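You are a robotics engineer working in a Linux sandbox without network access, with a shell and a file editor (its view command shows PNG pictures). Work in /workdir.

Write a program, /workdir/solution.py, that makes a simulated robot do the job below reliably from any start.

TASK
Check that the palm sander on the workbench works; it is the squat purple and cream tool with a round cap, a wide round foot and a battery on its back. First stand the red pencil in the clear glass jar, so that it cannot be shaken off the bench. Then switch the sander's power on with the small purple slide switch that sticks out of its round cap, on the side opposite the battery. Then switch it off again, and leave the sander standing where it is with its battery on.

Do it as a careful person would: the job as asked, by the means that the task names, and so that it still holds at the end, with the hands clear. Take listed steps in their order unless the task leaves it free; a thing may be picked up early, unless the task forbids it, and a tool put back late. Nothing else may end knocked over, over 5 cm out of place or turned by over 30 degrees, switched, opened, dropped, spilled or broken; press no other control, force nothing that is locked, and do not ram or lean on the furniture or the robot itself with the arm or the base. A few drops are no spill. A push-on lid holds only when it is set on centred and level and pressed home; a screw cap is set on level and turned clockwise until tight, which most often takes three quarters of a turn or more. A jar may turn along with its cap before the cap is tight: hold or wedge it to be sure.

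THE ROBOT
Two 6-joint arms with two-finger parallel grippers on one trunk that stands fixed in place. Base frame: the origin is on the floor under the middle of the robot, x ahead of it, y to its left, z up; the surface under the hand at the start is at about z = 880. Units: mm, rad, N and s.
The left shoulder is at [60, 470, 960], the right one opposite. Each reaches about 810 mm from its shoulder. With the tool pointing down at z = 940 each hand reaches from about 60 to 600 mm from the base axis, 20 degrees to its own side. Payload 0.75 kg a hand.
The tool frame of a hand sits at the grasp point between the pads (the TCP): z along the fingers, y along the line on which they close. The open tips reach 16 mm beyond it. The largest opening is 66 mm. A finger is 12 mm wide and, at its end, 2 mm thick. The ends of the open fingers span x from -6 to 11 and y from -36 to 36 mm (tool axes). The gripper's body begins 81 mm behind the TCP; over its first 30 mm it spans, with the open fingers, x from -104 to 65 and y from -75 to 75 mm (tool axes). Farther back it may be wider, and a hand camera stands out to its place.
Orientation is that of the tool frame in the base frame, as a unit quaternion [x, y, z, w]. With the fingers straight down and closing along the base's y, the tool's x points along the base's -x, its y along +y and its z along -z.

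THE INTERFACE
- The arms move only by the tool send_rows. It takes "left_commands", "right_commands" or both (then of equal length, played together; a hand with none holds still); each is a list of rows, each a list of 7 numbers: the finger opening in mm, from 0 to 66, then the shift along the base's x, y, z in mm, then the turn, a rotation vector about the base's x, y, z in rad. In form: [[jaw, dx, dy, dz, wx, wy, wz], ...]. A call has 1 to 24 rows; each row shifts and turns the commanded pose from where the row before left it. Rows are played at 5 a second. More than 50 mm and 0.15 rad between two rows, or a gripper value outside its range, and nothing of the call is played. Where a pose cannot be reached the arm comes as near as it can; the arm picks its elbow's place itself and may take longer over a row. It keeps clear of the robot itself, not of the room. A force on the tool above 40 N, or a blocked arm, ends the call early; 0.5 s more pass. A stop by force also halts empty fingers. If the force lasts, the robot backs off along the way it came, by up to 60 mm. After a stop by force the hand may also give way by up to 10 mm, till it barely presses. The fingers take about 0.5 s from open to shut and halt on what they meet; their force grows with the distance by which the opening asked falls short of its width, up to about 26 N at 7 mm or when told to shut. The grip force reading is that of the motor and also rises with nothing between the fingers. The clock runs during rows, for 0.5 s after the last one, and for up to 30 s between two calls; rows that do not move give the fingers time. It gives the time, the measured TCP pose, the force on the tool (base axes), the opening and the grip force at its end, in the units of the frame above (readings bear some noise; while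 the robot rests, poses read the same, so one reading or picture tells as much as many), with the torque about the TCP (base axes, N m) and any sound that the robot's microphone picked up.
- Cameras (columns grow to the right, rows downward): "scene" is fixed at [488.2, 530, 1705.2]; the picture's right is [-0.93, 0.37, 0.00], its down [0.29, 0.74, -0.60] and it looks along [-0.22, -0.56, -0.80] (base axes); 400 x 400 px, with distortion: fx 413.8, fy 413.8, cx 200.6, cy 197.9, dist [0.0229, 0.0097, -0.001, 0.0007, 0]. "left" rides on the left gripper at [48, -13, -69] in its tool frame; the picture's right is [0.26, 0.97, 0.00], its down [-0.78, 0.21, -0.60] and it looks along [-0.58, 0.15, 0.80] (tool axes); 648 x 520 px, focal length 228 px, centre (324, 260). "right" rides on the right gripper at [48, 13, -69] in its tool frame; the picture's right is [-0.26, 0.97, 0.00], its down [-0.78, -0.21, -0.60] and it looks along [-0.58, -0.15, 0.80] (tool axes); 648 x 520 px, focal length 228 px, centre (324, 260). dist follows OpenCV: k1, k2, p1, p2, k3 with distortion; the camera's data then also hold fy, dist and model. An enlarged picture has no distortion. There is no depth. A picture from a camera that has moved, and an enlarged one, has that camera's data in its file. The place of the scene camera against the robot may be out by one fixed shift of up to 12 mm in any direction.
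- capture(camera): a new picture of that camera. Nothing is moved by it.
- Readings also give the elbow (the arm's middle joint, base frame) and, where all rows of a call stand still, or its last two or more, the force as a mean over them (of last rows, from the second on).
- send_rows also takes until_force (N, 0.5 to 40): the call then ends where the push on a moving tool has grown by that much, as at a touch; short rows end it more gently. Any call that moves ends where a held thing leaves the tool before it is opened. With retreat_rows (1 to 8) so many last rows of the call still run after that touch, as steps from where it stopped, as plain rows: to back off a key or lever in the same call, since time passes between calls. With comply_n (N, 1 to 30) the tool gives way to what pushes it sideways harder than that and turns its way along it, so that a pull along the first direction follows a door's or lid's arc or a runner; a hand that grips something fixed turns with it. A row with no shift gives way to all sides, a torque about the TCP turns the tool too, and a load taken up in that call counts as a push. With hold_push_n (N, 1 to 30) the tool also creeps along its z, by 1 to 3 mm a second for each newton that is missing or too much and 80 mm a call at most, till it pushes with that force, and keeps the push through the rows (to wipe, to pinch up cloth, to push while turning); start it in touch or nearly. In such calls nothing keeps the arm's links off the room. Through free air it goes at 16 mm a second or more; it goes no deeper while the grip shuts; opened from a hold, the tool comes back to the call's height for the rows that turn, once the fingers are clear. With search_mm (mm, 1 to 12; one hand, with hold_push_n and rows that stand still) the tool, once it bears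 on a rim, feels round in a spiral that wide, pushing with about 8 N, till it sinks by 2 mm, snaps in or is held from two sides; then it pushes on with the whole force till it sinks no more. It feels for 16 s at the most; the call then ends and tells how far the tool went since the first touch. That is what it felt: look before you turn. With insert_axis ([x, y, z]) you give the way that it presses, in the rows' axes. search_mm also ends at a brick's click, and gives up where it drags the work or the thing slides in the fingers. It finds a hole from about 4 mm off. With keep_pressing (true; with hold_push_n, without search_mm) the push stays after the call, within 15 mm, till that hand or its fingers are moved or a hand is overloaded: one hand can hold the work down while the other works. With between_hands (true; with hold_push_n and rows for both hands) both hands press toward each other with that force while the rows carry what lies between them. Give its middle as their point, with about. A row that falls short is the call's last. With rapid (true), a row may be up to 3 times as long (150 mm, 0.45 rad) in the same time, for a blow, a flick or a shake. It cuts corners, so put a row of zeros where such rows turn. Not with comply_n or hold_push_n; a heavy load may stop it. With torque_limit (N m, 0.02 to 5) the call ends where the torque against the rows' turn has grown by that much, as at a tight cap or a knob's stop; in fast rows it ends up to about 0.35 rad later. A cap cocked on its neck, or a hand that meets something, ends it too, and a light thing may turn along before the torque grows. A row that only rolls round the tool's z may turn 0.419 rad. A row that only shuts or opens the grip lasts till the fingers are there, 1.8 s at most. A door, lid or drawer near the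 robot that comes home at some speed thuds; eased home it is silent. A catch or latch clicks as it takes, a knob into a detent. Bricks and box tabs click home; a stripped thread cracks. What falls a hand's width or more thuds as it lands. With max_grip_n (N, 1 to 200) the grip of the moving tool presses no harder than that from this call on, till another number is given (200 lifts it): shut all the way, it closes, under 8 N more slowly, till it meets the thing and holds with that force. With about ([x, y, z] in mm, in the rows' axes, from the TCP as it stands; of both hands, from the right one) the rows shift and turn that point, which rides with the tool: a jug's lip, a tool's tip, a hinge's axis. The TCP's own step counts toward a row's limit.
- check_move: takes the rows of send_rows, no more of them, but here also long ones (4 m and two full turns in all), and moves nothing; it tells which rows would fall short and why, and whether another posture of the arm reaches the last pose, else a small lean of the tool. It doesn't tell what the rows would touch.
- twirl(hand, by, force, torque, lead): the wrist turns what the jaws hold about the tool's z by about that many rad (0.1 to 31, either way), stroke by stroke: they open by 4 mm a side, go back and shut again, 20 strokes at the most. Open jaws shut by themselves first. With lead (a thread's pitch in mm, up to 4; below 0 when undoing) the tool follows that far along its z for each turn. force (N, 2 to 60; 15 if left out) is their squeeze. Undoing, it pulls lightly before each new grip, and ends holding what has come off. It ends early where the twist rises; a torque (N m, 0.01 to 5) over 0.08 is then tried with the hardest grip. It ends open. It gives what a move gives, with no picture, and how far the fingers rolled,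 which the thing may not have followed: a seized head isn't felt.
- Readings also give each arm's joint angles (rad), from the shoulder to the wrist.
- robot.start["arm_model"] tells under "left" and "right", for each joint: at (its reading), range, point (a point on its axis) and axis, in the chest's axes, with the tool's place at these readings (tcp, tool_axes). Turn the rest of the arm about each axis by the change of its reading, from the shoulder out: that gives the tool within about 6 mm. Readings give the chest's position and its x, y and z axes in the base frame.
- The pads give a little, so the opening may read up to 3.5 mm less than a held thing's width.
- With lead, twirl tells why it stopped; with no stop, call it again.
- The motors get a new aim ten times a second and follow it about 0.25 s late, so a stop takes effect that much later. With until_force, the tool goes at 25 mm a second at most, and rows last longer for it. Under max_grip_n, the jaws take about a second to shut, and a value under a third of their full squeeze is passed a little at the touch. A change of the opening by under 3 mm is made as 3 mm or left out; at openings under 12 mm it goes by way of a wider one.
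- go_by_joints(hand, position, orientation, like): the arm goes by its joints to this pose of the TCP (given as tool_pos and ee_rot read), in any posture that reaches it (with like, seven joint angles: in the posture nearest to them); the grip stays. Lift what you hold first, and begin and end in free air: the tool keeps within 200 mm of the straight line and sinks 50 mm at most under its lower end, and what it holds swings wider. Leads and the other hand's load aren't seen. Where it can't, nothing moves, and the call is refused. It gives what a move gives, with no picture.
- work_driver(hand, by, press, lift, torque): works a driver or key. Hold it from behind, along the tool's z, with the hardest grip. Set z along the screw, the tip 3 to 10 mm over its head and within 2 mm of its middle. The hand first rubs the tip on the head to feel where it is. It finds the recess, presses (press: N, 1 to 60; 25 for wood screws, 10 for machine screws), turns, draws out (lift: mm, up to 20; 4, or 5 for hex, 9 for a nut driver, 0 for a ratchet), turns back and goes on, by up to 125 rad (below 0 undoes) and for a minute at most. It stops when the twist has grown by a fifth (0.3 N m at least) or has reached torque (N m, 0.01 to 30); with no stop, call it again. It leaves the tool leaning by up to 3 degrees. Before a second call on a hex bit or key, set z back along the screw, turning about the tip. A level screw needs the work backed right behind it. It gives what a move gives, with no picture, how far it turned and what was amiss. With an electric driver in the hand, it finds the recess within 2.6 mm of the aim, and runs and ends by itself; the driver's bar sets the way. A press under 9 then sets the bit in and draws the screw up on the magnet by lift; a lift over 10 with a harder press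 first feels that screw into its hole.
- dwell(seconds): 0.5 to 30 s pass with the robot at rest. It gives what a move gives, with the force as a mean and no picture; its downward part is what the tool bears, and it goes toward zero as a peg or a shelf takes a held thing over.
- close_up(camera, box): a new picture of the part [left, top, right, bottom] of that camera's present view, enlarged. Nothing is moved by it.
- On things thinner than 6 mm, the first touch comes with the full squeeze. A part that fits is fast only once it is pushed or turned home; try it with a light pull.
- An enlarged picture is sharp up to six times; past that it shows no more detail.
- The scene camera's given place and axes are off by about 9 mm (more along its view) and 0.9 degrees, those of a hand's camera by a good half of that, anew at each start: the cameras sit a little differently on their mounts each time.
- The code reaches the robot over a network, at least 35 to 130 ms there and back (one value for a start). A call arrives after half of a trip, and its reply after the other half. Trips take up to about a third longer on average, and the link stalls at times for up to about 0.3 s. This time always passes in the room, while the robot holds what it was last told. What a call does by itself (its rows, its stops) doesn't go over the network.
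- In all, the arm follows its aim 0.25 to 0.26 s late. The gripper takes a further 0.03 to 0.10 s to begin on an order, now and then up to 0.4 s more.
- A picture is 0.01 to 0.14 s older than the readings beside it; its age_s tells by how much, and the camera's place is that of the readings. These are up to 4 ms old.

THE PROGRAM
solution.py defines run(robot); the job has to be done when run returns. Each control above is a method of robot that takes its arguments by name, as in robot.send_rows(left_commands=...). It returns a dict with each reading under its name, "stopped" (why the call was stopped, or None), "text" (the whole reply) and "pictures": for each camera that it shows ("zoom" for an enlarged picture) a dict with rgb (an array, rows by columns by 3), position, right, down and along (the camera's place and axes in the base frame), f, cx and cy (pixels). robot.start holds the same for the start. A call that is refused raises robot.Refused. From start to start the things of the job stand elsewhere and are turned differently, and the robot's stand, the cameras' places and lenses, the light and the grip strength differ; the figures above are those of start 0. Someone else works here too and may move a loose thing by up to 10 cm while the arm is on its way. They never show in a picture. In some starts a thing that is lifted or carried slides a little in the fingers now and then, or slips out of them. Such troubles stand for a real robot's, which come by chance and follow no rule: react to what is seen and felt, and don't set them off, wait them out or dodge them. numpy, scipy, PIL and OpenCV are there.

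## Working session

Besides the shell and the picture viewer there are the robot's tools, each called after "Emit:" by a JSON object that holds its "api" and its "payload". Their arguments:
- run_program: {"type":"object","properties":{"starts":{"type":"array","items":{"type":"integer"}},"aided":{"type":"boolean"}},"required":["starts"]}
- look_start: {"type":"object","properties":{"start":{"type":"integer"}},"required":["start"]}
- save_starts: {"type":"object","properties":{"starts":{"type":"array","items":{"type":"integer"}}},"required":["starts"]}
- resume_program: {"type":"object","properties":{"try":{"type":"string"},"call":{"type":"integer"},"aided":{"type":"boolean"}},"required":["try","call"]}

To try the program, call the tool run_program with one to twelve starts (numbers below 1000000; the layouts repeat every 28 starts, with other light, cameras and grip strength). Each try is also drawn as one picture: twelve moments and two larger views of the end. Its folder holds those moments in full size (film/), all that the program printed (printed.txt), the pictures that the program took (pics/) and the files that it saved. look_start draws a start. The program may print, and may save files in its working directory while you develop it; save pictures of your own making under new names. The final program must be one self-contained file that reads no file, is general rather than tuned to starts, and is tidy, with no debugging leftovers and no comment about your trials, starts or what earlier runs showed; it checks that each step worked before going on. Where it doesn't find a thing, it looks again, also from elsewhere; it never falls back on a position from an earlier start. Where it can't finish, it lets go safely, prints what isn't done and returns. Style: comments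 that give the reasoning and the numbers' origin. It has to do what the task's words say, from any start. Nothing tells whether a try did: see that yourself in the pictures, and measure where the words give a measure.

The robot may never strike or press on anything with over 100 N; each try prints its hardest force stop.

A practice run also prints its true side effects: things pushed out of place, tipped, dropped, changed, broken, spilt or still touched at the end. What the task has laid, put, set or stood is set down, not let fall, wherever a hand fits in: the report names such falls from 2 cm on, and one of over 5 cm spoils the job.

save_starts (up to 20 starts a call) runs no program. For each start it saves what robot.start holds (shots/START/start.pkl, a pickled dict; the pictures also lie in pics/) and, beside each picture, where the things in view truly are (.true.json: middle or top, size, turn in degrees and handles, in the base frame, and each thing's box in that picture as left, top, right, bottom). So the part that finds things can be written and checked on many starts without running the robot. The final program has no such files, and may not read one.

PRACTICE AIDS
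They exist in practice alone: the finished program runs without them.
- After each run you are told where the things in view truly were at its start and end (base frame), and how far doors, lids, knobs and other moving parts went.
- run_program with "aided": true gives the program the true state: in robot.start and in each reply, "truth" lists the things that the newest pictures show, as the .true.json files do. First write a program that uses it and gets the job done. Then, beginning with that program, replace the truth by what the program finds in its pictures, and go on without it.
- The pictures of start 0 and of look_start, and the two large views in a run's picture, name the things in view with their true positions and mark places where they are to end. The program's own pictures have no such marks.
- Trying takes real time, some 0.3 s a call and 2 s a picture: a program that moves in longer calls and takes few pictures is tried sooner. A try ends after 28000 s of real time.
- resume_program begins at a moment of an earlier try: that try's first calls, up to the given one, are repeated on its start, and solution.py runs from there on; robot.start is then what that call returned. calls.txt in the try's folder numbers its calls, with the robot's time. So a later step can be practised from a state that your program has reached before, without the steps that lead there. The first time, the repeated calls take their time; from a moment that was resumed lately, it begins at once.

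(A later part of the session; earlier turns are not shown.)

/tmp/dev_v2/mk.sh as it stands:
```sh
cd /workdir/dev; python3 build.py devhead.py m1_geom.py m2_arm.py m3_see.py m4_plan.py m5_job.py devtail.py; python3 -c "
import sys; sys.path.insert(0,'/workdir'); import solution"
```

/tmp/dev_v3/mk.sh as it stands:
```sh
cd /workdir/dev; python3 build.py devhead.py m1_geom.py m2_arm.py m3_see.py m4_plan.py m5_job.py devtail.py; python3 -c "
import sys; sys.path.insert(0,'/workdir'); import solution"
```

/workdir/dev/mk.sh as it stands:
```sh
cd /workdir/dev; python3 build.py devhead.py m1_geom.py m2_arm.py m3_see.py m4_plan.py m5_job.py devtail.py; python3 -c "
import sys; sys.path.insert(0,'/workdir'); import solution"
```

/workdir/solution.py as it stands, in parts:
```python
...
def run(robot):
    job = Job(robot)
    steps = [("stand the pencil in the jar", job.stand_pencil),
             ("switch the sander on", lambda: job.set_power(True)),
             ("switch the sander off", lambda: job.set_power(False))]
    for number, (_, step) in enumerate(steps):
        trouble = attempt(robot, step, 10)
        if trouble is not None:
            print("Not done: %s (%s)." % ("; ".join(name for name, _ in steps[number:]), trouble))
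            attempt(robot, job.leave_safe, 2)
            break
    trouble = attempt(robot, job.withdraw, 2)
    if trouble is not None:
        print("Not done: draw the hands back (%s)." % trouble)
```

Emit:
{"api": "run_program", "payload": {"starts": [140,141,142,143,144,145,146,147,148,149,150,161]}}

```text
start 140: the program ran to its end; ended at 558 s after 589 calls; force stops 0; side effects: pencil on the floor; picture: runs/017_start140/film.png
truly, at the start (base frame, mm): pencil middle [408.0, 110.0, 884.0], turned -176.0 degrees; glass brush jar middle [456.0, 293.0, 934.0], turned 124.0 degrees; sander switch middle [445.0, -75.0, 1002.0], slid to 0.0 (shut 0.0, open 9.0); four amp hour battery middle [450.0, 45.0, 972.0], turned -90.0 degrees; palm sander middle [452.0, -30.0, 951.0], turned -90.0 degrees; medium sanding disc middle [450.0, -30.0, 881.0], turned -90.0 degrees; fourth cleat screw middle [592.0, 132.0, 909.0], slid to 8.0 (shut 0.0, open 8.0); third cleat screw middle [592.0, 184.0, 909.0], slid to 8.0 (shut 0.0, open 8.0); purple driver bit middle [605.0, -134.0, 909.0], turned to -0.0 degrees (shut 0.0, open 360.0); second cleat screw middle [592.0, 236.0, 909.0], slid to 8.0 (shut 0.0, open 8.0); pine cleat middle [592.0, 210.0, 894.0], turned -90.0 degrees
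truly, at the end (base frame, mm): pencil middle [294.0, 125.0, 26.0], turned 22.0 degrees; glass brush jar middle [373.0, 308.0, 934.0], turned 120.0 degrees; sander switch middle [445.0, -75.0, 1002.0], slid to 0.0 (shut 0.0, open 9.0); first cleat screw middle [592.0, 288.0, 909.0], slid to 8.0 (shut 0.0, open 8.0); sanding block middle [610.0, -457.0, 895.0], turned -6.0 degrees
truly, parts that move: sander switch slides from 0 (shut) to 9 (open) mm: 0 at the start, 0 to 0 on the way, 0 at the end; fourth cleat screw slides from 0 (shut) to 8 (open) mm: 8 at the start, 8 to 8 on the way, 8 at the end; third cleat screw slides from 0 (shut) to 8 (open) mm: 8 at the start, 8 to 8 on the way, 8 at the end; purple driver bit turns from 0 (shut) to 360 (open) degrees: -0 at the start, -0 to -0 on the way, -0 at the end; second cleat screw slides from 0 (shut) to 8 (open) mm: 8 at the start, 8 to 8 on the way, 8 at the end; first cleat screw slides from 0 (shut) to 8 (open) mm: 8 at the start, 8 to 8 on the way, 8 at the end; left workbench drawer slides from 0 (shut) to 380 (open) mm: 0 at the start, 0 to 0 on the way, 0 at the end; middle workbench drawer slides from 0 (shut) to 380 (open) mm: 0 at the start, 0 to 0 on the way, 0 at the end
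Not done: stand the pencil in the jar; switch the sander on; switch the sander off (not found: pencil).

start 141: the program ran to its end; ended at 238 s after 181 calls; force stops 0; side effects: none; picture: runs/017_start141/film.png
truly, at the start (base frame, mm): pencil middle [344.0, 84.0, 884.0], turned -70.0 degrees; glass brush jar middle [447.0, 262.0, 934.0], turned -76.0 degrees; sander switch middle [446.0, -125.0, 1002.0], slid to 0.0 (shut 0.0, open 9.0); four amp hour battery middle [450.0, -5.0, 972.0], turned -90.0 degrees; palm sander middle [452.0, -80.0, 951.0], turned -90.0 degrees; medium sanding disc middle [450.0, -80.0, 881.0], turned -90.0 degrees; pine cleat middle [592.0, 160.0, 894.0], turned -90.0 degrees; purple driver bit middle [605.0, -184.0, 909.0], turned to -0.0 degrees (shut 0.0, open 360.0)
truly, at the end (base frame, mm): pencil middle [458.0, 279.0, 968.0], turned -126.0 degrees; glass brush jar middle [447.0, 262.0, 934.0], turned -76.0 degrees; sander switch middle [447.0, -125.0, 1002.0], slid to 0.0 (shut 0.0, open 9.0); sanding block middle [610.0, -507.0, 895.0], turned -6.0 degrees
truly, parts that move: sander switch slides from 0 (shut) to 9 (open) mm: 0 at the start, 0 to 9 on the way, 0 at the end; purple driver bit turns from 0 (shut) to 360 (open) degrees: -0 at the start, -0 to -0 on the way, -0 at the end; fourth cleat screw slides from 0 (shut) to 8 (open) mm: 8 at the start, 8 to 8 on the way, 8 at the end; left workbench drawer slides from 0 (shut) to 380 (open) mm: 0 at the start, 0 to 0 on the way, 0 at the end; middle workbench drawer slides from 0 (shut) to 380 (open) mm: 0 at the start, 0 to 0 on the way, 0 at the end; purple driver trigger slides from 0 (shut) to 8 (open) mm: -0 at the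 start, -0 to -0 on the way, -0 at the end; first cleat screw slides from 0 (shut) to 8 (open) mm: 8 at the start, 8 to 8 on the way, 8 at the end; second cleat screw slides from 0 (shut) to 8 (open) mm: 8 at the start, 8 to 8 on the way, 8 at the end

start 142: the program ran to its end; ended at 176 s after 145 calls; force stops 0; side effects: none; picture: runs/017_start142/film.png
truly, at the start (base frame, mm): pencil middle [336.0, 248.0, 884.0], turned 168.0 degrees; glass brush jar middle [383.0, 84.0, 934.0], turned -15.0 degrees; sander switch middle [396.0, -125.0, 1002.0], slid to 0.0 (shut 0.0, open 9.0); four amp hour battery middle [400.0, -5.0, 972.0], turned -90.0 degrees; palm sander middle [402.0, -80.0, 951.0], turned -90.0 degrees; medium sanding disc middle [400.0, -80.0, 881.0], turned -90.0 degrees; pine cleat middle [542.0, 160.0, 894.0], turned -90.0 degrees; purple driver bit middle [555.0, -184.0, 909.0], turned to -0.0 degrees (shut 0.0, open 360.0); purple driver trigger middle [611.0, -136.0, 911.0], slid to -0.0 (shut 0.0, open 8.0)
truly, at the end (base frame, mm): pencil middle [386.0, 86.0, 970.0], turned 87.0 degrees; glass brush jar middle [383.0, 84.0, 934.0], turned -15.0 degrees; sander switch middle [396.0, -125.0, 1002.0], slid to 0.0 (shut 0.0, open 9.0); sanding block middle [560.0, -507.0, 895.0], turned -6.0 degrees; pencilled plywood panel middle [580.0, -350.0, 889.0], turned -92.0 degrees; coarse sanding disc middle [580.0, 365.0, 881.0], turned -95.0 degrees; palm sander middle [403.0, -80.0, 951.0], turned -90.0 degrees; second cleat screw middle [542.0, 186.0, 909.0], slid to 8.0 (shut 0.0, open 8.0)
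truly, parts that move: sander switch slides from 0 (shut) to 9 (open) mm: 0 at the start, 0 to 9 on the way, 0 at the end; purple driver bit turns from 0 (shut) to 360 (open) degrees: -0 at the start, -0 to -0 on the way, -0 at the end; purple driver trigger slides from 0 (shut) to 8 (open) mm: -0 at the start, -0 to -0 on the way, -0 at the end; third cleat screw slides from 0 (shut) to 8 (open) mm: 8 at the start, 8 to 8 on the way, 8 at the end; second cleat screw slides from 0 (shut) to 8 (open) mm: 8 at the start, 8 to 8 on the way, 8 at the end; fourth cleat screw slides from 0 (shut) to 8 (open) mm: 8 at the start, 8 to 8 on the way, 8 at the end; first cleat screw slides from 0 (shut) to 8 (open) mm: 8 at the start, 8 to 8 on the way, 8 at the end; left workbench drawer slides from 0 (shut) to 380 (open) mm: 0 at the start, 0 to 0 on the way, 0 at the end

start 143: the program ran to its end; ended at 186 s after 149 calls; force stops 0; side effects: none; picture: runs/017_start143/film.png
truly, at the start (base frame, mm): pencil middle [284.0, 39.0, 884.0], turned 92.0 degrees; glass brush jar middle [422.0, 123.0, 934.0], turned 121.0 degrees; sander switch middle [395.0, -175.0, 1002.0], slid to 0.0 (shut 0.0, open 9.0); palm sander middle [402.0, -130.0, 951.0], turned -90.0 degrees; four amp hour battery middle [400.0, -55.0, 972.0], turned -90.0 degrees; medium sanding disc middle [400.0, -130.0, 881.0], turned -90.0 degrees; purple driver bit middle [554.0, -234.0, 909.0], turned to -0.0 degrees (shut 0.0, open 360.0); thick pine board middle [590.0, 540.0, 897.0], turned -87.0 degrees; coarse sanding disc middle [580.0, 315.0, 881.0], turned -95.0 degrees; purple driver trigger middle [611.0, -186.0, 911.0], slid to -0.0 (shut 0.0, open 8.0)
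truly, at the end (base frame, mm): pencil middle [404.0, 118.0, 967.0], turned -159.0 degrees; glass brush jar middle [422.0, 123.0, 934.0], turned 121.0 degrees; sander switch middle [397.0, -175.0, 1002.0], slid to 0.0 (shut 0.0, open 9.0); palm sander middle [403.0, -130.0, 951.0], turned -89.0 degrees; pencilled plywood panel middle [580.0, -400.0, 889.0], turned -92.0 degrees; sanding block middle [560.0, -557.0, 895.0], turned -6.0 degrees; purple driver bit middle [554.0, -234.0, 909.0], turned to -0.0 degrees (shut 0.0, open 360.0); medium sanding disc middle [401.0, -130.0, 881.0], turned -89.0 degrees; coarse sanding disc middle [580.0, 315.0, 881.0], turned -95.0 degrees; thick pine board middle [590.0, 540.0, 897.0], turned -87.0 degrees; four amp hour battery middle [400.0, -55.0, 972.0], turned -89.0 degrees; first cleat screw middle [542.0, 188.0, 909.0], slid to 8.0 (shut 0.0, open 8.0)
truly, parts that move: sander switch slides from 0 (shut) to 9 (open) mm: 0 at the start, 0 to 9 on the way, 0 at the end; purple driver bit turns from 0 (shut) to 360 (open) degrees: -0 at the start, -0 to -0 on the way, -0 at the end; purple driver trigger slides from 0 (shut) to 8 (open) mm: -0 at the start, -0 to -0 on the way, -0 at the end; second cleat screw slides from 0 (shut) to 8 (open) mm: 8 at the start, 8 to 8 on the way, 8 at the end; first cleat screw slides from 0 (shut) to 8 (open) mm: 8 at the start, 8 to 8 on the way, 8 at the end; third cleat screw slides from 0 (shut) to 8 (open) mm: 8 at the start, 8 to 8 on the way, 8 at the end; fourth cleat screw slides from 0 (shut) to 8 (open) mm: 8 at the start, 8 to 8 on the way, 8 at the end; left workbench drawer slides from 0 (shut) to 380 (open) mm: 0 at the start, 0 to 0 on the way, 0 at the end

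start 144: the program ran to its end; ended at 275 s after 204 calls; force stops 0; side effects: none; picture: runs/017_start144/film.png
truly, at the start (base frame, mm): pencil middle [307.0, 91.0, 884.0], turned -95.0 degrees; glass brush jar middle [428.0, 107.0, 934.0], turned -146.0 degrees; palm sander middle [452.0, -80.0, 951.0], turned -90.0 degrees; four amp hour battery middle [450.0, -5.0, 972.0], turned -90.0 degrees; medium sanding disc middle [450.0, -80.0, 881.0], turned -90.0 degrees; purple driver bit middle [605.0, -184.0, 909.0], turned to -0.0 degrees (shut 0.0, open 360.0)
truly, at the end (base frame, mm): pencil middle [422.0, 127.0, 969.0], turned 102.0 degrees; glass brush jar middle [428.0, 107.0, 934.0], turned -146.0 degrees; sander switch middle [447.0, -125.0, 1002.0], slid to 0.0 (shut 0.0, open 9.0); sanding block middle [610.0, -507.0, 895.0], turned -6.0 degrees
truly, parts that move: purple driver bit turns from 0 (shut) to 360 (open) degrees: -0 at the start, -0 to -0 on the way, -0 at the end; sander switch slides from 0 (shut) to 9 (open) mm: 0 at the start, 0 to 9 on the way, 0 at the end; left workbench drawer slides from 0 (shut) to 380 (open) mm: 0 at the start, 0 to 0 on the way, 0 at the end; first cleat screw slides from 0 (shut) to 8 (open) mm: 8 at the start, 8 to 8 on the way, 8 at the end; middle workbench drawer slides from 0 (shut) to 380 (open) mm: 0 at the start, 0 to 0 on the way, 0 at the end; purple driver trigger slides from 0 (shut) to 8 (open) mm: -0 at the start, -0 to -0 on the way, -0 at the end; third cleat screw slides from 0 (shut) to 8 (open) mm: 8 at the start, 8 to 8 on the way, 8 at the end; fourth cleat screw slides from 0 (shut) to 8 (open) mm: 8 at the start, 8 to 8 on the way, 8 at the end

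start 145: the program ran to its end; ended at 197 s after 175 calls; force stops 0; side effects: none; picture: runs/017_start145/film.png
truly, at the start (base frame, mm): pencil middle [389.0, 329.0, 884.0], turned -34.0 degrees; glass brush jar middle [442.0, 133.0, 934.0], turned -110.0 degrees; sander switch middle [446.0, -75.0, 1002.0], slid to 0.0 (shut 0.0, open 9.0); four amp hour battery middle [450.0, 45.0, 972.0], turned -90.0 degrees; palm sander middle [452.0, -30.0, 951.0], turned -90.0 degrees; medium sanding disc middle [450.0, -30.0, 881.0], turned -90.0 degrees; sanding block middle [610.0, -457.0, 895.0], turned -6.0 degrees; steel parts dish middle [625.0, -585.0, 901.0], turned -90.0 degrees; pine cleat middle [592.0, 210.0, 894.0], turned -90.0 degrees
truly, at the end (base frame, mm): pencil middle [456.0, 147.0, 968.0], turned 28.0 degrees; glass brush jar middle [442.0, 133.0, 934.0], turned -110.0 degrees; sander switch middle [443.0, -76.0, 1002.0], slid to 0.0 (shut 0.0, open 9.0); sanding block middle [610.0, -457.0, 895.0], turned -6.0 degrees
truly, parts that move: sander switch slides from 0 (shut) to 9 (open) mm: 0 at the start, 0 to 9 on the way, 0 at the end; fourth cleat screw slides from 0 (shut) to 8 (open) mm: 8 at the start, 8 to 8 on the way, 8 at the end; third cleat screw slides from 0 (shut) to 8 (open) mm: 8 at the start, 8 to 8 on the way, 8 at the end; left workbench drawer slides from 0 (shut) to 380 (open) mm: 0 at the start, 0 to 0 on the way, 0 at the end; middle workbench drawer slides from 0 (shut) to 380 (open) mm: 0 at the start, 0 to 0 on the way, 0 at the end; second cleat screw slides from 0 (shut) to 8 (open) mm: 8 at the start, 8 to 8 on the way, 8 at the end; purple driver trigger slides from 0 (shut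) to 8 (open) mm: -0 at the start, -0 to -0 on the way, -0 at the end; purple driver bit turns from 0 (shut) to 360 (open) degrees: -0 at the start, -0 to -0 on the way, -0 at the end

start 146: the program ran to its end; ended at 210 s after 164 calls; force stops 0; side effects: none; picture: runs/017_start146/film.png
truly, at the start (base frame, mm): pencil middle [362.0, 208.0, 884.0], turned -88.0 degrees; glass brush jar middle [288.0, 155.0, 934.0], turned -159.0 degrees; sander switch middle [396.0, -75.0, 1002.0], slid to 0.0 (shut 0.0, open 9.0); four amp hour battery middle [400.0, 45.0, 972.0], turned -90.0 degrees; palm sander middle [402.0, -30.0, 951.0], turned -90.0 degrees; medium sanding disc middle [400.0, -30.0, 881.0], turned -90.0 degrees; purple driver bit middle [555.0, -134.0, 909.0], turned to -0.0 degrees (shut 0.0, open 360.0); pine cleat middle [542.0, 210.0, 894.0], turned -90.0 degrees; purple driver trigger middle [611.0, -86.0, 911.0], slid to -0.0 (shut 0.0, open 8.0); four amp hour battery middle [629.0, 38.0, 917.0], turned -90.0 degrees; purple driver direction switch middle [632.0, -99.0, 907.0], slid to -4.0 (shut -4.0, open 4.0); impact driver middle [636.0, -76.0, 915.0], turned -90.0 degrees
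truly, at the end (base frame, mm): pencil middle [299.0, 171.0, 967.0], turned -133.0 degrees; glass brush jar middle [288.0, 155.0, 934.0], turned -159.0 degrees; sander switch middle [397.0, -76.0, 1002.0], slid to 0.1 (shut 0.0, open 9.0); sanding block middle [560.0, -457.0, 895.0], turned -6.0 degrees; second cleat screw middle [542.0, 236.0, 909.0], slid to 8.0 (shut 0.0, open 8.0); coarse sanding disc middle [580.0, 415.0, 881.0], turned -95.0 degrees; pencilled plywood panel middle [580.0, -300.0, 889.0], turned -92.0 degrees; steel parts dish middle [575.0, -585.0, 901.0], turned -90.0 degrees; pine cleat middle [542.0, 210.0, 894.0], turned -90.0 degrees; third cleat screw middle [542.0, 184.0, 909.0], slid to 8.0 (shut 0.0, open 8.0)
truly, parts that move: sander switch slides from 0 (shut) to 9 (open) mm: 0 at the start, 0 to 9 on the way, 0.1 at the end; purple driver bit turns from 0 (shut) to 360 (open) degrees: -0 at the start, -0 to -0 on the way, -0 at the end; purple driver trigger slides from 0 (shut) to 8 (open) mm: -0 at the start, -0 to -0 on the way, -0 at the end; purple driver direction switch slides from -4 (shut) to 4 (open) mm: -4 at the start, -4 to -4 on the way, -4 at the end; fourth cleat screw slides from 0 (shut) to 8 (open) mm: 8 at the start, 8 to 8 on the way, 8 at the end; third cleat screw slides from 0 (shut) to 8 (open) mm: 8 at the start, 8 to 8 on the way, 8 at the end; second cleat screw slides from 0 (shut) to 8 (open) mm: 8 at the start, 8 to 8 on the way, 8 at the end; first cleat screw slides from 0 (shut) to 8 (open) mm: 8 at the start, 8 to 8 on the way, 8 at the end

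start 147: the program ran to its end; ended at 176 s after 140 calls; force stops 0; side effects: none; picture: runs/017_start147/film.png
truly, at the start (base frame, mm): pencil middle [256.0, 88.0, 884.0], turned 84.0 degrees; glass brush jar middle [440.0, 288.0, 934.0], turned -105.0 degrees; sander switch middle [396.0, -75.0, 1002.0], slid to 0.0 (shut 0.0, open 9.0); four amp hour battery middle [400.0, 45.0, 972.0], turned -90.0 degrees; palm sander middle [402.0, -30.0, 951.0], turned -90.0 degrees; medium sanding disc middle [400.0, -30.0, 881.0], turned -90.0 degrees; pine cleat middle [542.0, 210.0, 894.0], turned -90.0 degrees; purple driver bit middle [555.0, -134.0, 909.0], turned to -0.0 degrees (shut 0.0, open 360.0); purple driver trigger middle [611.0, -86.0, 911.0], slid to -0.0 (shut 0.0, open 8.0); four amp hour battery middle [629.0, 38.0, 917.0], turned -90.0 degrees
truly, at the end (base frame, mm): pencil middle [451.0, 305.0, 968.0], turned 62.0 degrees; glass brush jar middle [440.0, 288.0, 934.0], turned -105.0 degrees; sander switch middle [395.0, -75.0, 1002.0], slid to 0.0 (shut 0.0, open 9.0); sanding block middle [560.0, -457.0, 895.0], turned -6.0 degrees; first cleat screw middle [542.0, 288.0, 909.0], slid to 8.0 (shut 0.0, open 8.0); second cleat screw middle [542.0, 236.0, 909.0], slid to 8.0 (shut 0.0, open 8.0); coarse sanding disc middle [580.0, 415.0, 881.0], turned -95.0 degrees; pencilled plywood panel middle [580.0, -300.0, 889.0], turned -92.0 degrees; steel parts dish middle [575.0, -585.0, 901.0], turned -90.0 degrees; pine cleat middle [542.0, 210.0, 894.0], turned -90.0 degrees
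truly, parts that move: sander switch slides from 0 (shut) to 9 (open) mm: 0 at the start, 0 to 9 on the way, 0 at the end; purple driver bit turns from 0 (shut) to 360 (open) degrees: -0 at the start, -0 to -0 on the way, -0 at the end; purple driver trigger slides from 0 (shut) to 8 (open) mm: -0 at the start, -0 to -0 on the way, -0 at the end; third cleat screw slides from 0 (shut) to 8 (open) mm: 8 at the start, 8 to 8 on the way, 8 at the end; fourth cleat screw slides from 0 (shut) to 8 (open) mm: 8 at the start, 8 to 8 on the way, 8 at the end; second cleat screw slides from 0 (shut) to 8 (open) mm: 8 at the start, 8 to 8 on the way, 8 at the end; left workbench drawer slides from 0 (shut) to 380 (open) mm: 0 at the start, 0 to 0 on the way, 0 at the end; middle workbench drawer slides from 0 (shut) to 380 (open) mm: 0 at the start, 0 to 0 on the way, 0 at the end

start 148: the program ran to its end; ended at 215 s after 160 calls; force stops 0; side effects: none; picture: runs/017_start148/film.png
truly, at the start (base frame, mm): pencil middle [317.0, 53.0, 884.0], turned 86.0 degrees; glass brush jar middle [456.0, 141.0, 934.0], turned 130.0 degrees; sander switch middle [445.0, -175.0, 1002.0], slid to 0.0 (shut 0.0, open 9.0); palm sander middle [452.0, -130.0, 951.0], turned -90.0 degrees; four amp hour battery middle [450.0, -55.0, 972.0], turned -90.0 degrees; medium sanding disc middle [450.0, -130.0, 881.0], turned -90.0 degrees; purple driver bit middle [604.0, -234.0, 909.0], turned to -0.0 degrees (shut 0.0, open 360.0); thick pine board middle [640.0, 540.0, 897.0], turned -87.0 degrees; purple driver trigger middle [661.0, -186.0, 911.0], slid to -0.0 (shut 0.0, open 8.0)
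truly, at the end (base frame, mm): pencil middle [469.0, 156.0, 968.0], turned 44.0 degrees; glass brush jar middle [456.0, 141.0, 934.0], turned 130.0 degrees; sander switch middle [445.0, -175.0, 1002.0], slid to 0.0 (shut 0.0, open 9.0); palm sander middle [452.0, -130.0, 951.0], turned -90.0 degrees
truly, parts that move: sander switch slides from 0 (shut) to 9 (open) mm: 0 at the start, 0 to 9 on the way, 0 at the end; purple driver bit turns from 0 (shut) to 360 (open) degrees: -0 at the start, -0 to -0 on the way, -0 at the end; purple driver trigger slides from 0 (shut) to 8 (open) mm: -0 at the start, -0 to -0 on the way, -0 at the end; second cleat screw slides from 0 (shut) to 8 (open) mm: 8 at the start, 8 to 8 on the way, 8 at the end; third cleat screw slides from 0 (shut) to 8 (open) mm: 8 at the start, 8 to 8 on the way, 8 at the end; fourth cleat screw slides from 0 (shut) to 8 (open) mm: 8 at the start, 8 to 8 on the way, 8 at the end; left workbench drawer slides from 0 (shut) to 380 (open) mm: 0 at the start, 0 to 0 on the way, 0 at the end; middle workbench drawer slides from 0 (shut) to 380 (open) mm: 0 at the start, 0 to 0 on the way, 0 at the end

start 149: the program ran to its end; ended at 179 s after 148 calls; force stops 0; side effects: none; picture: runs/017_start149/film.png
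truly, at the start (base frame, mm): pencil middle [287.0, 145.0, 884.0], turned -144.0 degrees; glass brush jar middle [413.0, 158.0, 934.0], turned 9.0 degrees; sander switch middle [395.0, -125.0, 1002.0], slid to 0.0 (shut 0.0, open 9.0); four amp hour battery middle [400.0, -5.0, 972.0], turned -90.0 degrees; palm sander middle [402.0, -80.0, 951.0], turned -90.0 degrees; medium sanding disc middle [400.0, -80.0, 881.0], turned -90.0 degrees; purple driver bit middle [555.0, -184.0, 909.0], turned to -0.0 degrees (shut 0.0, open 360.0); thick pine board middle [590.0, 590.0, 897.0], turned -87.0 degrees; coarse sanding disc middle [580.0, 365.0, 881.0], turned -95.0 degrees; fourth cleat screw middle [542.0, 82.0, 909.0], slid to 8.0 (shut 0.0, open 8.0); purple driver trigger middle [611.0, -136.0, 911.0], slid to -0.0 (shut 0.0, open 8.0); purple driver direction switch middle [632.0, -150.0, 907.0], slid to -4.0 (shut -4.0, open 4.0)
truly, at the end (base frame, mm): pencil middle [424.0, 174.0, 968.0], turned 42.0 degrees; glass brush jar middle [413.0, 158.0, 934.0], turned 9.0 degrees; sander switch middle [397.0, -125.0, 1002.0], slid to 0.0 (shut 0.0, open 9.0); sanding block middle [560.0, -507.0, 895.0], turned -6.0 degrees; first cleat screw middle [542.0, 238.0, 909.0], slid to 8.0 (shut 0.0, open 8.0); pencilled plywood panel middle [580.0, -350.0, 889.0], turned -92.0 degrees; coarse sanding disc middle [580.0, 365.0, 881.0], turned -95.0 degrees; palm sander middle [403.0, -80.0, 951.0], turned -89.0 degrees; second cleat screw middle [542.0, 186.0, 909.0], slid to 8.0 (shut 0.0, open 8.0)
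truly, parts that move: sander switch slides from 0 (shut) to 9 (open) mm: 0 at the start, 0 to 9 on the way, 0 at the end; purple driver bit turns from 0 (shut) to 360 (open) degrees: -0 at the start, -0 to -0 on the way, -0 at the end; fourth cleat screw slides from 0 (shut) to 8 (open) mm: 8 at the start, 8 to 8 on the way, 8 at the end; purple driver trigger slides from 0 (shut) to 8 (open) mm: -0 at the start, -0 to -0 on the way, -0 at the end; purple driver direction switch slides from -4 (shut) to 4 (open) mm: -4 at the start, -4 to -4 on the way, -4 at the end; third cleat screw slides from 0 (shut) to 8 (open) mm: 8 at the start, 8 to 8 on the way, 8 at the end; second cleat screw slides from 0 (shut) to 8 (open) mm: 8 at the start, 8 to 8 on the way, 8 at the end; first cleat screw slides from 0 (shut) to 8 (open) mm: 8 at the start, 8 to 8 on the way, 8 at the end

start 150: the program ran to its end; ended at 227 s after 173 calls; force stops 0; side effects: none; picture: runs/017_start150/film.png
truly, at the start (base frame, mm): pencil middle [345.0, 311.0, 884.0], turned 43.0 degrees; glass brush jar middle [349.0, 117.0, 934.0], turned 129.0 degrees; sander switch middle [445.0, -75.0, 1002.0], slid to 0.0 (shut 0.0, open 9.0); four amp hour battery middle [450.0, 45.0, 972.0], turned -90.0 degrees; palm sander middle [452.0, -30.0, 951.0], turned -90.0 degrees; medium sanding disc middle [450.0, -30.0, 881.0], turned -90.0 degrees; purple driver bit middle [605.0, -134.0, 909.0], turned to -0.0 degrees (shut 0.0, open 360.0); pine cleat middle [592.0, 210.0, 894.0], turned -90.0 degrees
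truly, at the end (base frame, mm): pencil middle [363.0, 129.0, 967.0], turned 32.0 degrees; glass brush jar middle [349.0, 117.0, 934.0], turned 129.0 degrees; sander switch middle [448.0, -75.0, 1002.0], slid to 0.0 (shut 0.0, open 9.0); sanding block middle [610.0, -457.0, 895.0], turned -6.0 degrees; first cleat screw middle [592.0, 288.0, 909.0], slid to 8.0 (shut 0.0, open 8.0)
truly, parts that move: sander switch slides from 0 (shut) to 9 (open) mm: 0 at the start, 0 to 9 on the way, 0 at the end; purple driver bit turns from 0 (shut) to 360 (open) degrees: -0 at the start, -0 to -0 on the way, -0 at the end; third cleat screw slides from 0 (shut) to 8 (open) mm: 8 at the start, 8 to 8 on the way, 8 at the end; fourth cleat screw slides from 0 (shut) to 8 (open) mm: 8 at the start, 8 to 8 on the way, 8 at the end; left workbench drawer slides from 0 (shut) to 380 (open) mm: 0 at the start, 0 to 0 on the way, 0 at the end; middle workbench drawer slides from 0 (shut) to 380 (open) mm: 0 at the start, 0 to 0 on the way, 0 at the end; router switch slides from 0 (shut) to 9 (open) mm: -0 at the start, -0 to -0 on the way, -0 at the end; purple driver trigger slides from 0 (shut) to 8 (open) mm: -0 at the start, -0 to -0 on the way, -0 at the end

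start 161: the program ran to its end; ended at 163 s after 133 calls; force stops 0; side effects: none; picture: runs/017_start161/film.png
truly, at the start (base frame, mm): pencil middle [320.0, 228.0, 884.0], turned 59.0 degrees; glass brush jar middle [455.0, 350.0, 934.0], turned -137.0 degrees; four amp hour battery middle [450.0, 145.0, 972.0], turned -90.0 degrees; palm sander middle [452.0, 70.0, 951.0], turned -90.0 degrees; medium sanding disc middle [450.0, 70.0, 881.0], turned -90.0 degrees; steel parts dish middle [625.0, -485.0, 901.0], turned -90.0 degrees; sanding block middle [610.0, -357.0, 895.0], turned -6.0 degrees
truly, at the end (base frame, mm): pencil middle [458.0, 360.0, 960.0], turned -102.0 degrees; glass brush jar middle [455.0, 350.0, 934.0], turned -137.0 degrees; sander switch middle [446.0, 25.0, 1002.0], slid to 0.0 (shut 0.0, open 9.0); four amp hour battery middle [451.0, 145.0, 972.0], turned -90.0 degrees; first cleat screw middle [592.0, 388.0, 909.0], slid to 8.0 (shut 0.0, open 8.0); second cleat screw middle [592.0, 336.0, 909.0], slid to 8.0 (shut 0.0, open 8.0); third cleat screw middle [592.0, 284.0, 909.0], slid to 8.0 (shut 0.0, open 8.0); pine cleat middle [592.0, 310.0, 894.0], turned -90.0 degrees; sanding block middle [610.0, -357.0, 895.0], turned -6.0 degrees
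truly, parts that move: sander switch slides from 0 (shut) to 9 (open) mm: 0 at the start, 0 to 8.9 on the way, 0 at the end; left workbench drawer slides from 0 (shut) to 380 (open) mm: 0 at the start, 0 to 0 on the way, 0 at the end; middle workbench drawer slides from 0 (shut) to 380 (open) mm: 0 at the start, 0 to 0 on the way, 0 at the end; purple driver bit turns from 0 (shut) to 360 (open) degrees: -0 at the start, -0 to -0 on the way, -0 at the end; purple driver trigger slides from 0 (shut) to 8 (open) mm: -0 at the start, -0 to -0 on the way, -0 at the end; second cleat screw slides from 0 (shut) to 8 (open) mm: 8 at the start, 8 to 8 on the way, 8 at the end; first cleat screw slides from 0 (shut) to 8 (open) mm: 8 at the start, 8 to 8 on the way, 8 at the end; third cleat screw slides from 0 (shut) to 8 (open) mm: 8 at the start, 8 to 8 on the way, 8 at the end
```

View /workdir/runs/017_start140/film.png

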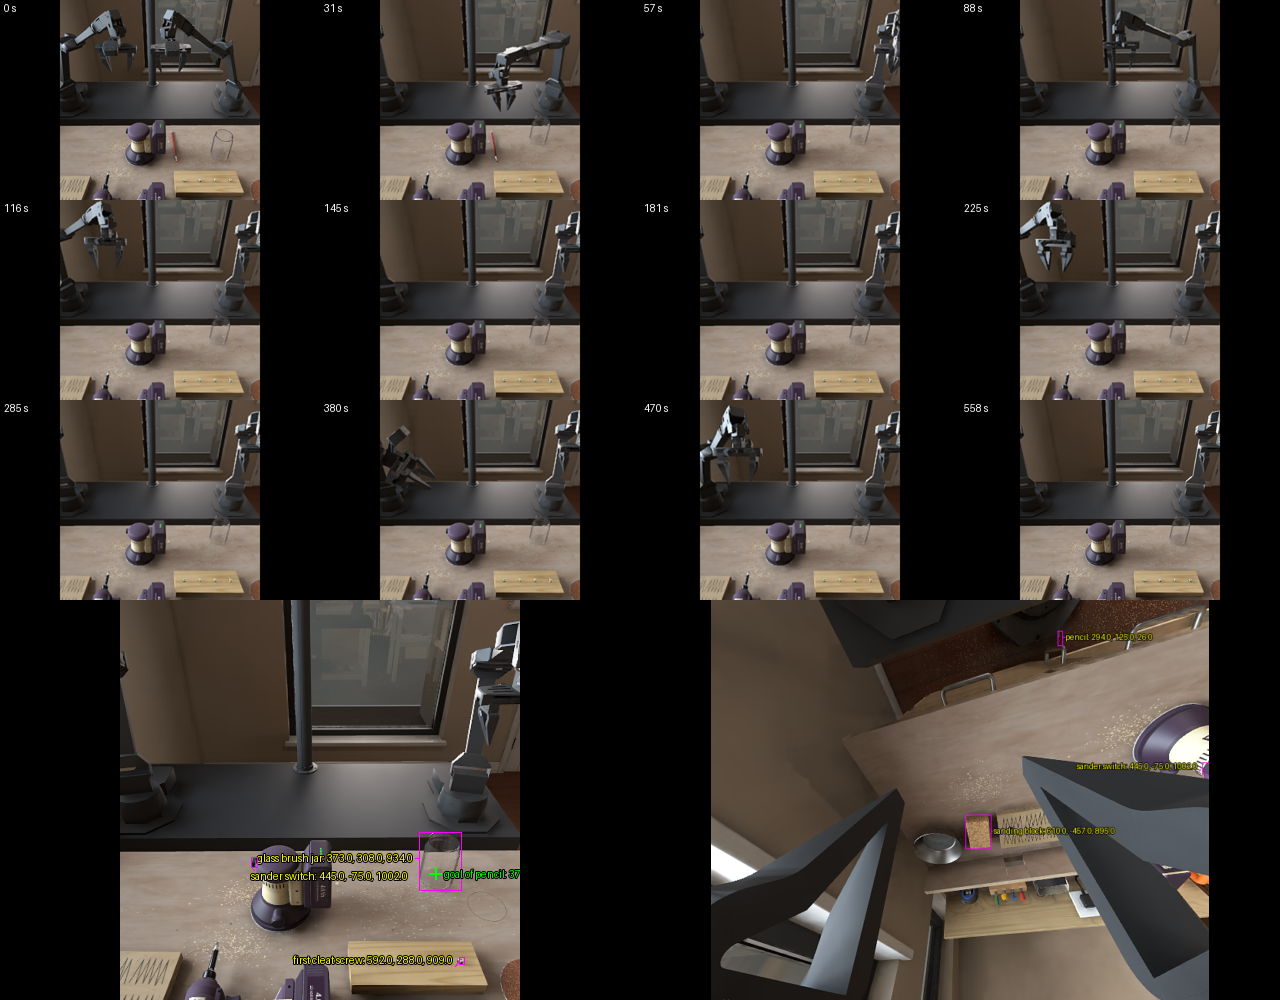

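```bash
cd /workdir/runs/017_start140; ls; ls pics | grep png | head -40 | tr '\n' ' '; head -90 calls.txt | cut -c1-170
```

```text
calls.txt
film
film.png
pics
printed.txt
solution.py
000_left.png 000_right.png 000_scene.png 009_zoom.png 010_zoom.png 017_zoom.png 020_zoom.png 026_zoom.png 030_zoom.png 032_zoom.png 035_zoom.png 051_zoom.png 061_zoom.png 062_zoom.png 063_zoom.png 064_zoom.png 068_zoom.png 069_zoom.png 070_zoom.png 073_zoom.png 074_zoom.png 075_zoom.png 079_zoom.png 080_zoom.png 081_zoom.png 084_zoom.png 085_zoom.png 086_zoom.png 091_zoom.png 092_zoom.png 093_zoom.png 099_zoom.png 100_zoom.png 101_zoom.png 110_zoom.png 111_zoom.png 112_zoom.png 113_zoom.png 116_zoom.png 117_zoom.png 1 2.8 s send_rows
2 3.8 s send_rows
3 4.8 s send_rows
4 10.2 s send_rows
5 11.8 s send_rows
6 12.7 s send_rows
7 13.7 s send_rows
8 13.7 s close_up
9 14.2 s close_up
10 19.7 s send_rows
11 21.0 s send_rows
12 22.0 s send_rows
13 22.9 s send_rows
14 24.1 s send_rows
15 24.2 s close_up
16 25.5 s send_rows
17 25.6 s close_up
18 31.4 s send_rows
19 32.5 s send_rows
20 33.5 s send_rows
21 34.4 s send_rows
22 34.5 s close_up
23 36.2 s send_rows
24 37.2 s send_rows
25 37.2 s close_up
26 38.6 s send_rows
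27 38.7 s close_up
28 39.9 s send_rows
29 41.6 s send_rows
30 41.7 s close_up
31 43.1 s send_rows
32 45.5 s send_rows
33 46.4 s send_rows
34 48.4 s send_rows
35 51.2 s send_rows
36 56.6 s send_rows
37 57.6 s send_rows
38 58.5 s send_rows
39 62.7 s send_rows
40 63.7 s send_rows
41 64.6 s send_rows
42 64.7 s close_up
43 69.1 s send_rows
44 70.0 s send_rows
45 71.0 s send_rows
46 76.4 s send_rows
47 77.5 s send_rows
48 78.5 s send_rows
49 79.5 s send_rows
50 79.5 s close_up
51 79.9 s close_up
52 80.0 s close_up
53 80.1 s close_up
54 81.7 s send_rows
55 82.7 s send_rows
56 82.8 s close_up
57 83.2 s close_up
58 83.2 s close_up
59 84.8 s send_rows
60 85.8 s send_rows
61 85.8 s close_up
62 86.2 s close_up
63 86.2 s close_up
64 87.8 s send_rows
65 88.8 s send_rows
66 88.8 s close_up
67 89.2 s close_up
68 89.2 s close_up
69 91.2 s send_rows
70 92.2 s send_rows
71 92.2 s close_up
72 92.7 s close_up
73 92.8 s close_up
74 95.5 s send_rows
75 96.5 s send_rows
76 97.5 s send_rows
77 97.5 s close_up
78 97.8 s close_up
79 97.9 s close_up
80 103.3 s send_rows
81 104.6 s send_rows
82 105.5 s send_rows
83 106.5 s send_rows
84 106.6 s close_up
85 107.0 s close_up
86 107.1 s close_up
87 108.3 s send_rows
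88 109.2 s send_rows
89 114.6 s send_rows
90 115.8 s send_rows
```

```bash
cd /workdir/dev; sh mk.sh; sed -i 's/trouble = attempt(robot, step, 10)/trouble = attempt(robot, step, 2)/' ../solution.py; ls ../runs/017_start140/film
```

```text
00_0s.png
01_31s.png
02_57s.png
03_88s.png
04_116s.png
05_145s.png
06_181s.png
07_225s.png
08_285s.png
09_380s.png
10_470s.png
11_558s.png
```

Emit:
{"api": "run_program", "payload": {"starts": [140], "aided": true}}

```text
start 140: the program ran to its end; ended at 191 s after 151 calls; force stops 0; side effects: none; picture: runs/018_start140/film.png
truly, at the start (base frame, mm): pencil middle [408.0, 110.0, 884.0], turned -176.0 degrees; glass brush jar middle [456.0, 293.0, 934.0], turned 124.0 degrees; sander switch middle [445.0, -75.0, 1002.0], slid to 0.0 (shut 0.0, open 9.0); four amp hour battery middle [450.0, 45.0, 972.0], turned -90.0 degrees; palm sander middle [452.0, -30.0, 951.0], turned -90.0 degrees; medium sanding disc middle [450.0, -30.0, 881.0], turned -90.0 degrees; fourth cleat screw middle [592.0, 132.0, 909.0], slid to 8.0 (shut 0.0, open 8.0); third cleat screw middle [592.0, 184.0, 909.0], slid to 8.0 (shut 0.0, open 8.0); purple driver bit middle [605.0, -134.0, 909.0], turned to -0.0 degrees (shut 0.0, open 360.0); second cleat screw middle [592.0, 236.0, 909.0], slid to 8.0 (shut 0.0, open 8.0); pine cleat middle [592.0, 210.0, 894.0], turned -90.0 degrees
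truly, at the end (base frame, mm): pencil middle [454.0, 295.0, 970.0], turned 84.0 degrees; glass brush jar middle [456.0, 293.0, 934.0], turned 124.0 degrees; sander switch middle [446.0, -77.0, 1002.0], slid to 0.0 (shut 0.0, open 9.0); first cleat screw middle [592.0, 288.0, 909.0], slid to 8.0 (shut 0.0, open 8.0); sanding block middle [610.0, -457.0, 895.0], turned -6.0 degrees
truly, parts that move: sander switch slides from 0 (shut) to 9 (open) mm: 0 at the start, 0 to 9 on the way, 0 at the end; fourth cleat screw slides from 0 (shut) to 8 (open) mm: 8 at the start, 8 to 8 on the way, 8 at the end; third cleat screw slides from 0 (shut) to 8 (open) mm: 8 at the start, 8 to 8 on the way, 8 at the end; purple driver bit turns from 0 (shut) to 360 (open) degrees: -0 at the start, -0 to -0 on the way, -0 at the end; second cleat screw slides from 0 (shut) to 8 (open) mm: 8 at the start, 8 to 8 on the way, 8 at the end; first cleat screw slides from 0 (shut) to 8 (open) mm: 8 at the start, 8 to 8 on the way, 8 at the end; left workbench drawer slides from 0 (shut) to 380 (open) mm: 0 at the start, 0 to 0 on the way, 0 at the end; middle workbench drawer slides from 0 (shut) to 380 (open) mm: 0 at the start, 0 to 0 on the way, 0 at the end
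[]
```

```bash
cd /workdir; cat > solution.py <<'E'
def run(robot):
    s=robot.start
    print(s['text'][:700])
    r=robot.capture(camera='scene')
    print([(t['name'],t.get('middle'),t.get('turn')) for t in r.get('truth',[]) if t['name'] in('pencil','glass brush jar')])
    r=robot.capture(camera='left')
    print([(t['name'],t.get('middle'),t.get('turn')) for t in r.get('truth',[]) if t['name'] in('pencil','glass brush jar')])
E
```

```text
(no output)
```

Emit:
{"api": "resume_program", "payload": {"try": "017_start140", "call": 35, "aided": true}}

```text
start 140: the program ran to its end; ended at 51 s after 2 calls; force stops 0; side effects: pencil on the floor; picture: runs/019_start140/film.png
truly, at the start (base frame, mm): pencil middle [408.0, 110.0, 884.0], turned -176.0 degrees; glass brush jar middle [456.0, 293.0, 934.0], turned 124.0 degrees; sander switch middle [445.0, -75.0, 1002.0], slid to 0.0 (shut 0.0, open 9.0); four amp hour battery middle [450.0, 45.0, 972.0], turned -90.0 degrees; palm sander middle [452.0, -30.0, 951.0], turned -90.0 degrees; medium sanding disc middle [450.0, -30.0, 881.0], turned -90.0 degrees; fourth cleat screw middle [592.0, 132.0, 909.0], slid to 8.0 (shut 0.0, open 8.0); third cleat screw middle [592.0, 184.0, 909.0], slid to 8.0 (shut 0.0, open 8.0); purple driver bit middle [605.0, -134.0, 909.0], turned to -0.0 degrees (shut 0.0, open 360.0); second cleat screw middle [592.0, 236.0, 909.0], slid to 8.0 (shut 0.0, open 8.0); pine cleat middle [592.0, 210.0, 894.0], turned -90.0 degrees
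truly, at the end (base frame, mm): pencil middle [190.0, 98.0, 378.0], turned 1.0 degrees; glass brush jar middle [373.0, 308.0, 934.0], turned 120.0 degrees; sander switch middle [445.0, -75.0, 1002.0], slid to 0.0 (shut 0.0, open 9.0); four amp hour battery middle [450.0, 45.0, 972.0], turned -90.0 degrees; palm sander middle [452.0, -30.0, 951.0], turned -90.0 degrees; medium sanding disc middle [450.0, -30.0, 881.0], turned -90.0 degrees; fourth cleat screw middle [592.0, 132.0, 909.0], slid to 8.0 (shut 0.0, open 8.0); third cleat screw middle [592.0, 184.0, 909.0], slid to 8.0 (shut 0.0, open 8.0); pine cleat middle [592.0, 210.0, 894.0], turned -90.0 degrees; second cleat screw middle [592.0, 236.0, 909.0], slid to 8.0 (shut 0.0, open 8.0); first cleat screw middle [592.0, 288.0, 909.0], slid to 8.0 (shut 0.0, open 8.0); four amp hour battery middle [679.0, 38.0, 917.0], turned -90.0 degrees; middle workbench drawer middle [505.0, 0.0, 737.0], slid to 0.0 (shut 0.0, open 380.0); purple driver bit middle [605.0, -134.0, 909.0], turned to -0.0 degrees (shut 0.0, open 360.0); purple driver trigger middle [661.0, -86.0, 911.0], slid to -0.0 (shut 0.0, open 8.0); impact driver middle [686.0, -76.0, 915.0], turned -90.0 degrees
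truly, parts that move: sander switch slides from 0 (shut) to 9 (open) mm: 0 at the start, 0 to 0 on the way, 0 at the end; fourth cleat screw slides from 0 (shut) to 8 (open) mm: 8 at the start, 8 to 8 on the way, 8 at the end; third cleat screw slides from 0 (shut) to 8 (open) mm: 8 at the start, 8 to 8 on the way, 8 at the end; purple driver bit turns from 0 (shut) to 360 (open) degrees: -0 at the start, -0 to -0 on the way, -0 at the end; second cleat screw slides from 0 (shut) to 8 (open) mm: 8 at the start, 8 to 8 on the way, 8 at the end; first cleat screw slides from 0 (shut) to 8 (open) mm: 8 at the start, 8 to 8 on the way, 8 at the end; left workbench drawer slides from 0 (shut) to 380 (open) mm: 0 at the start, 0 to 0 on the way, 0 at the end; middle workbench drawer slides from 0 (shut) to 380 (open) mm: 0 at the start, 0 to 0 on the way, 0 at the end
time_s: 51.2
left_tool_pos: [332.0, 102.6, 1078.7]
left_ee_rot: [0.994, 0.05, 0.101, -0.009]
left_ft_force: [3.2, -7.0, 6.6]
left_moment: [0.3, 0.1, 0.09]
left_opening: 0.0
left_finger_force: 23.3
left_joint angles: [1.014, 0.29, 0.0, 1.134, -0.187, 1.634, -2.047]
left_elbow: [135.1, 349.0, 1230.9]
right_tool_pos: [277.3, -422.6, 1179.5]
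right_ee_rot: [-0.004, 1.0, 0.003, 0.003]
right_ft_force: [2.2, 0.0, 3.6]
right_moment: [-0.05, 0.36, 0.04]
right_opening: 66.1
right_finger_force: 0.1
right_joint angles: [0.211, -0.375, 0.0, 1.541, 0.005, 1.969, 0.206]
right_elbow: [5.9, -481.0, 1261.0]
left joints allow a turn about the tool's z of: [0.873, -5.061]
chest position: [-0.2, -0.1, 960.0]
ches
[('pencil', None, None), ('glass brush jar', None, None)]
[('pencil', None, None), ('glass brush jar', None, None)]
```

Emit:
{"api": "resume_program", "payload": {"try": "017_start140", "call": 36, "aided": true}}

```text
start 140: the program ran to its end; ended at 57 s after 2 calls; force stops 0; side effects: pencil on the floor; picture: runs/020_start140/film.png
truly, at the start (base frame, mm): pencil middle [408.0, 110.0, 884.0], turned -176.0 degrees; glass brush jar middle [456.0, 293.0, 934.0], turned 124.0 degrees; sander switch middle [445.0, -75.0, 1002.0], slid to 0.0 (shut 0.0, open 9.0); four amp hour battery middle [450.0, 45.0, 972.0], turned -90.0 degrees; palm sander middle [452.0, -30.0, 951.0], turned -90.0 degrees; medium sanding disc middle [450.0, -30.0, 881.0], turned -90.0 degrees; fourth cleat screw middle [592.0, 132.0, 909.0], slid to 8.0 (shut 0.0, open 8.0); third cleat screw middle [592.0, 184.0, 909.0], slid to 8.0 (shut 0.0, open 8.0); purple driver bit middle [605.0, -134.0, 909.0], turned to -0.0 degrees (shut 0.0, open 360.0); second cleat screw middle [592.0, 236.0, 909.0], slid to 8.0 (shut 0.0, open 8.0); pine cleat middle [592.0, 210.0, 894.0], turned -90.0 degrees
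truly, at the end (base frame, mm): pencil middle [286.0, 121.0, 28.0], turned 22.0 degrees; glass brush jar middle [373.0, 308.0, 934.0], turned 120.0 degrees; sander switch middle [445.0, -75.0, 1002.0], slid to 0.0 (shut 0.0, open 9.0); first cleat screw middle [592.0, 288.0, 909.0], slid to 8.0 (shut 0.0, open 8.0); second cleat screw middle [592.0, 236.0, 909.0], slid to 8.0 (shut 0.0, open 8.0); sanding block middle [610.0, -457.0, 895.0], turned -6.0 degrees; four amp hour battery middle [450.0, 45.0, 972.0], turned -90.0 degrees; coarse sanding disc middle [630.0, 415.0, 881.0], turned -95.0 degrees
truly, parts that move: sander switch slides from 0 (shut) to 9 (open) mm: 0 at the start, 0 to 0 on the way, 0 at the end; fourth cleat screw slides from 0 (shut) to 8 (open) mm: 8 at the start, 8 to 8 on the way, 8 at the end; third cleat screw slides from 0 (shut) to 8 (open) mm: 8 at the start, 8 to 8 on the way, 8 at the end; purple driver bit turns from 0 (shut) to 360 (open) degrees: -0 at the start, -0 to -0 on the way, -0 at the end; second cleat screw slides from 0 (shut) to 8 (open) mm: 8 at the start, 8 to 8 on the way, 8 at the end; first cleat screw slides from 0 (shut) to 8 (open) mm: 8 at the start, 8 to 8 on the way, 8 at the end; middle workbench drawer slides from 0 (shut) to 380 (open) mm: 0 at the start, 0 to 0 on the way, 0 at the end; purple driver trigger slides from 0 (shut) to 8 (open) mm: -0 at the start, -0 to -0 on the way, -0 at the end
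time_s: 56.6
left_tool_pos: [296.3, 407.1, 1179.8]
left_ee_rot: [0.117, 0.993, 0.016, -0.009]
left_ft_force: [11.0, -4.2, 10.2]
left_moment: [-0.01, -0.32, 0.01]
left_opening: 0.0
left_finger_force: 23.3
left_joint angles: [0.284, -0.288, 0.0, 1.464, -0.031, 1.988, 0.037]
left_elbow: [33.1, 478.0, 1264.9]
right_tool_pos: [277.3, -422.4, 1179.6]
right_ee_rot: [-0.004, 1.0, 0.003, 0.003]
right_ft_force: [-1.3, -1.2, -2.7]
right_moment: [0.14, -0.2, 0.05]
right_opening: 66.1
right_finger_force: 0.1
right_joint angles: [0.211, -0.375, 0.0, 1.541, 0.005, 1.969, 0.206]
right_elbow: [5.9, -482.0, 1261.0]
left joints allow a turn about the tool's z of: [2.967, -2.967]
chest position: [-0.2, -0.1, 96
[('pencil', None, None), ('glass brush jar', None, None)]
[('pencil', None, None), ('glass brush jar', None, None)]
```

```bash
cd /workdir; cat > solution.py <<'E'
def run(robot):
    s=robot.start
    print([l for l in s['text'].split('\n') if not l.startswith(('right','chest','left_joint','left_elbow'))], s['stopped'])
    r=robot.capture(camera='scene')
    print([t for t in r.get('truth',[]) if t['name'] in('pencil',)])
    r=robot.capture(camera='left')
E
cat runs/019_start140/printed.txt | tail -12
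```

```text
right_ee_rot: [-0.004, 1.0, 0.003, 0.003]
right_ft_force: [2.2, 0.0, 3.6]
right_moment: [-0.05, 0.36, 0.04]
right_opening: 66.1
right_finger_force: 0.1
right_joint angles: [0.211, -0.375, 0.0, 1.541, 0.005, 1.969, 0.206]
right_elbow: [5.9, -481.0, 1261.0]
left joints allow a turn about the tool's z of: [0.873, -5.061]
chest position: [-0.2, -0.1, 960.0]
ches
[('pencil', None, None), ('glass brush jar', None, None)]
[('pencil', None, None), ('glass brush jar', None, None)]
```

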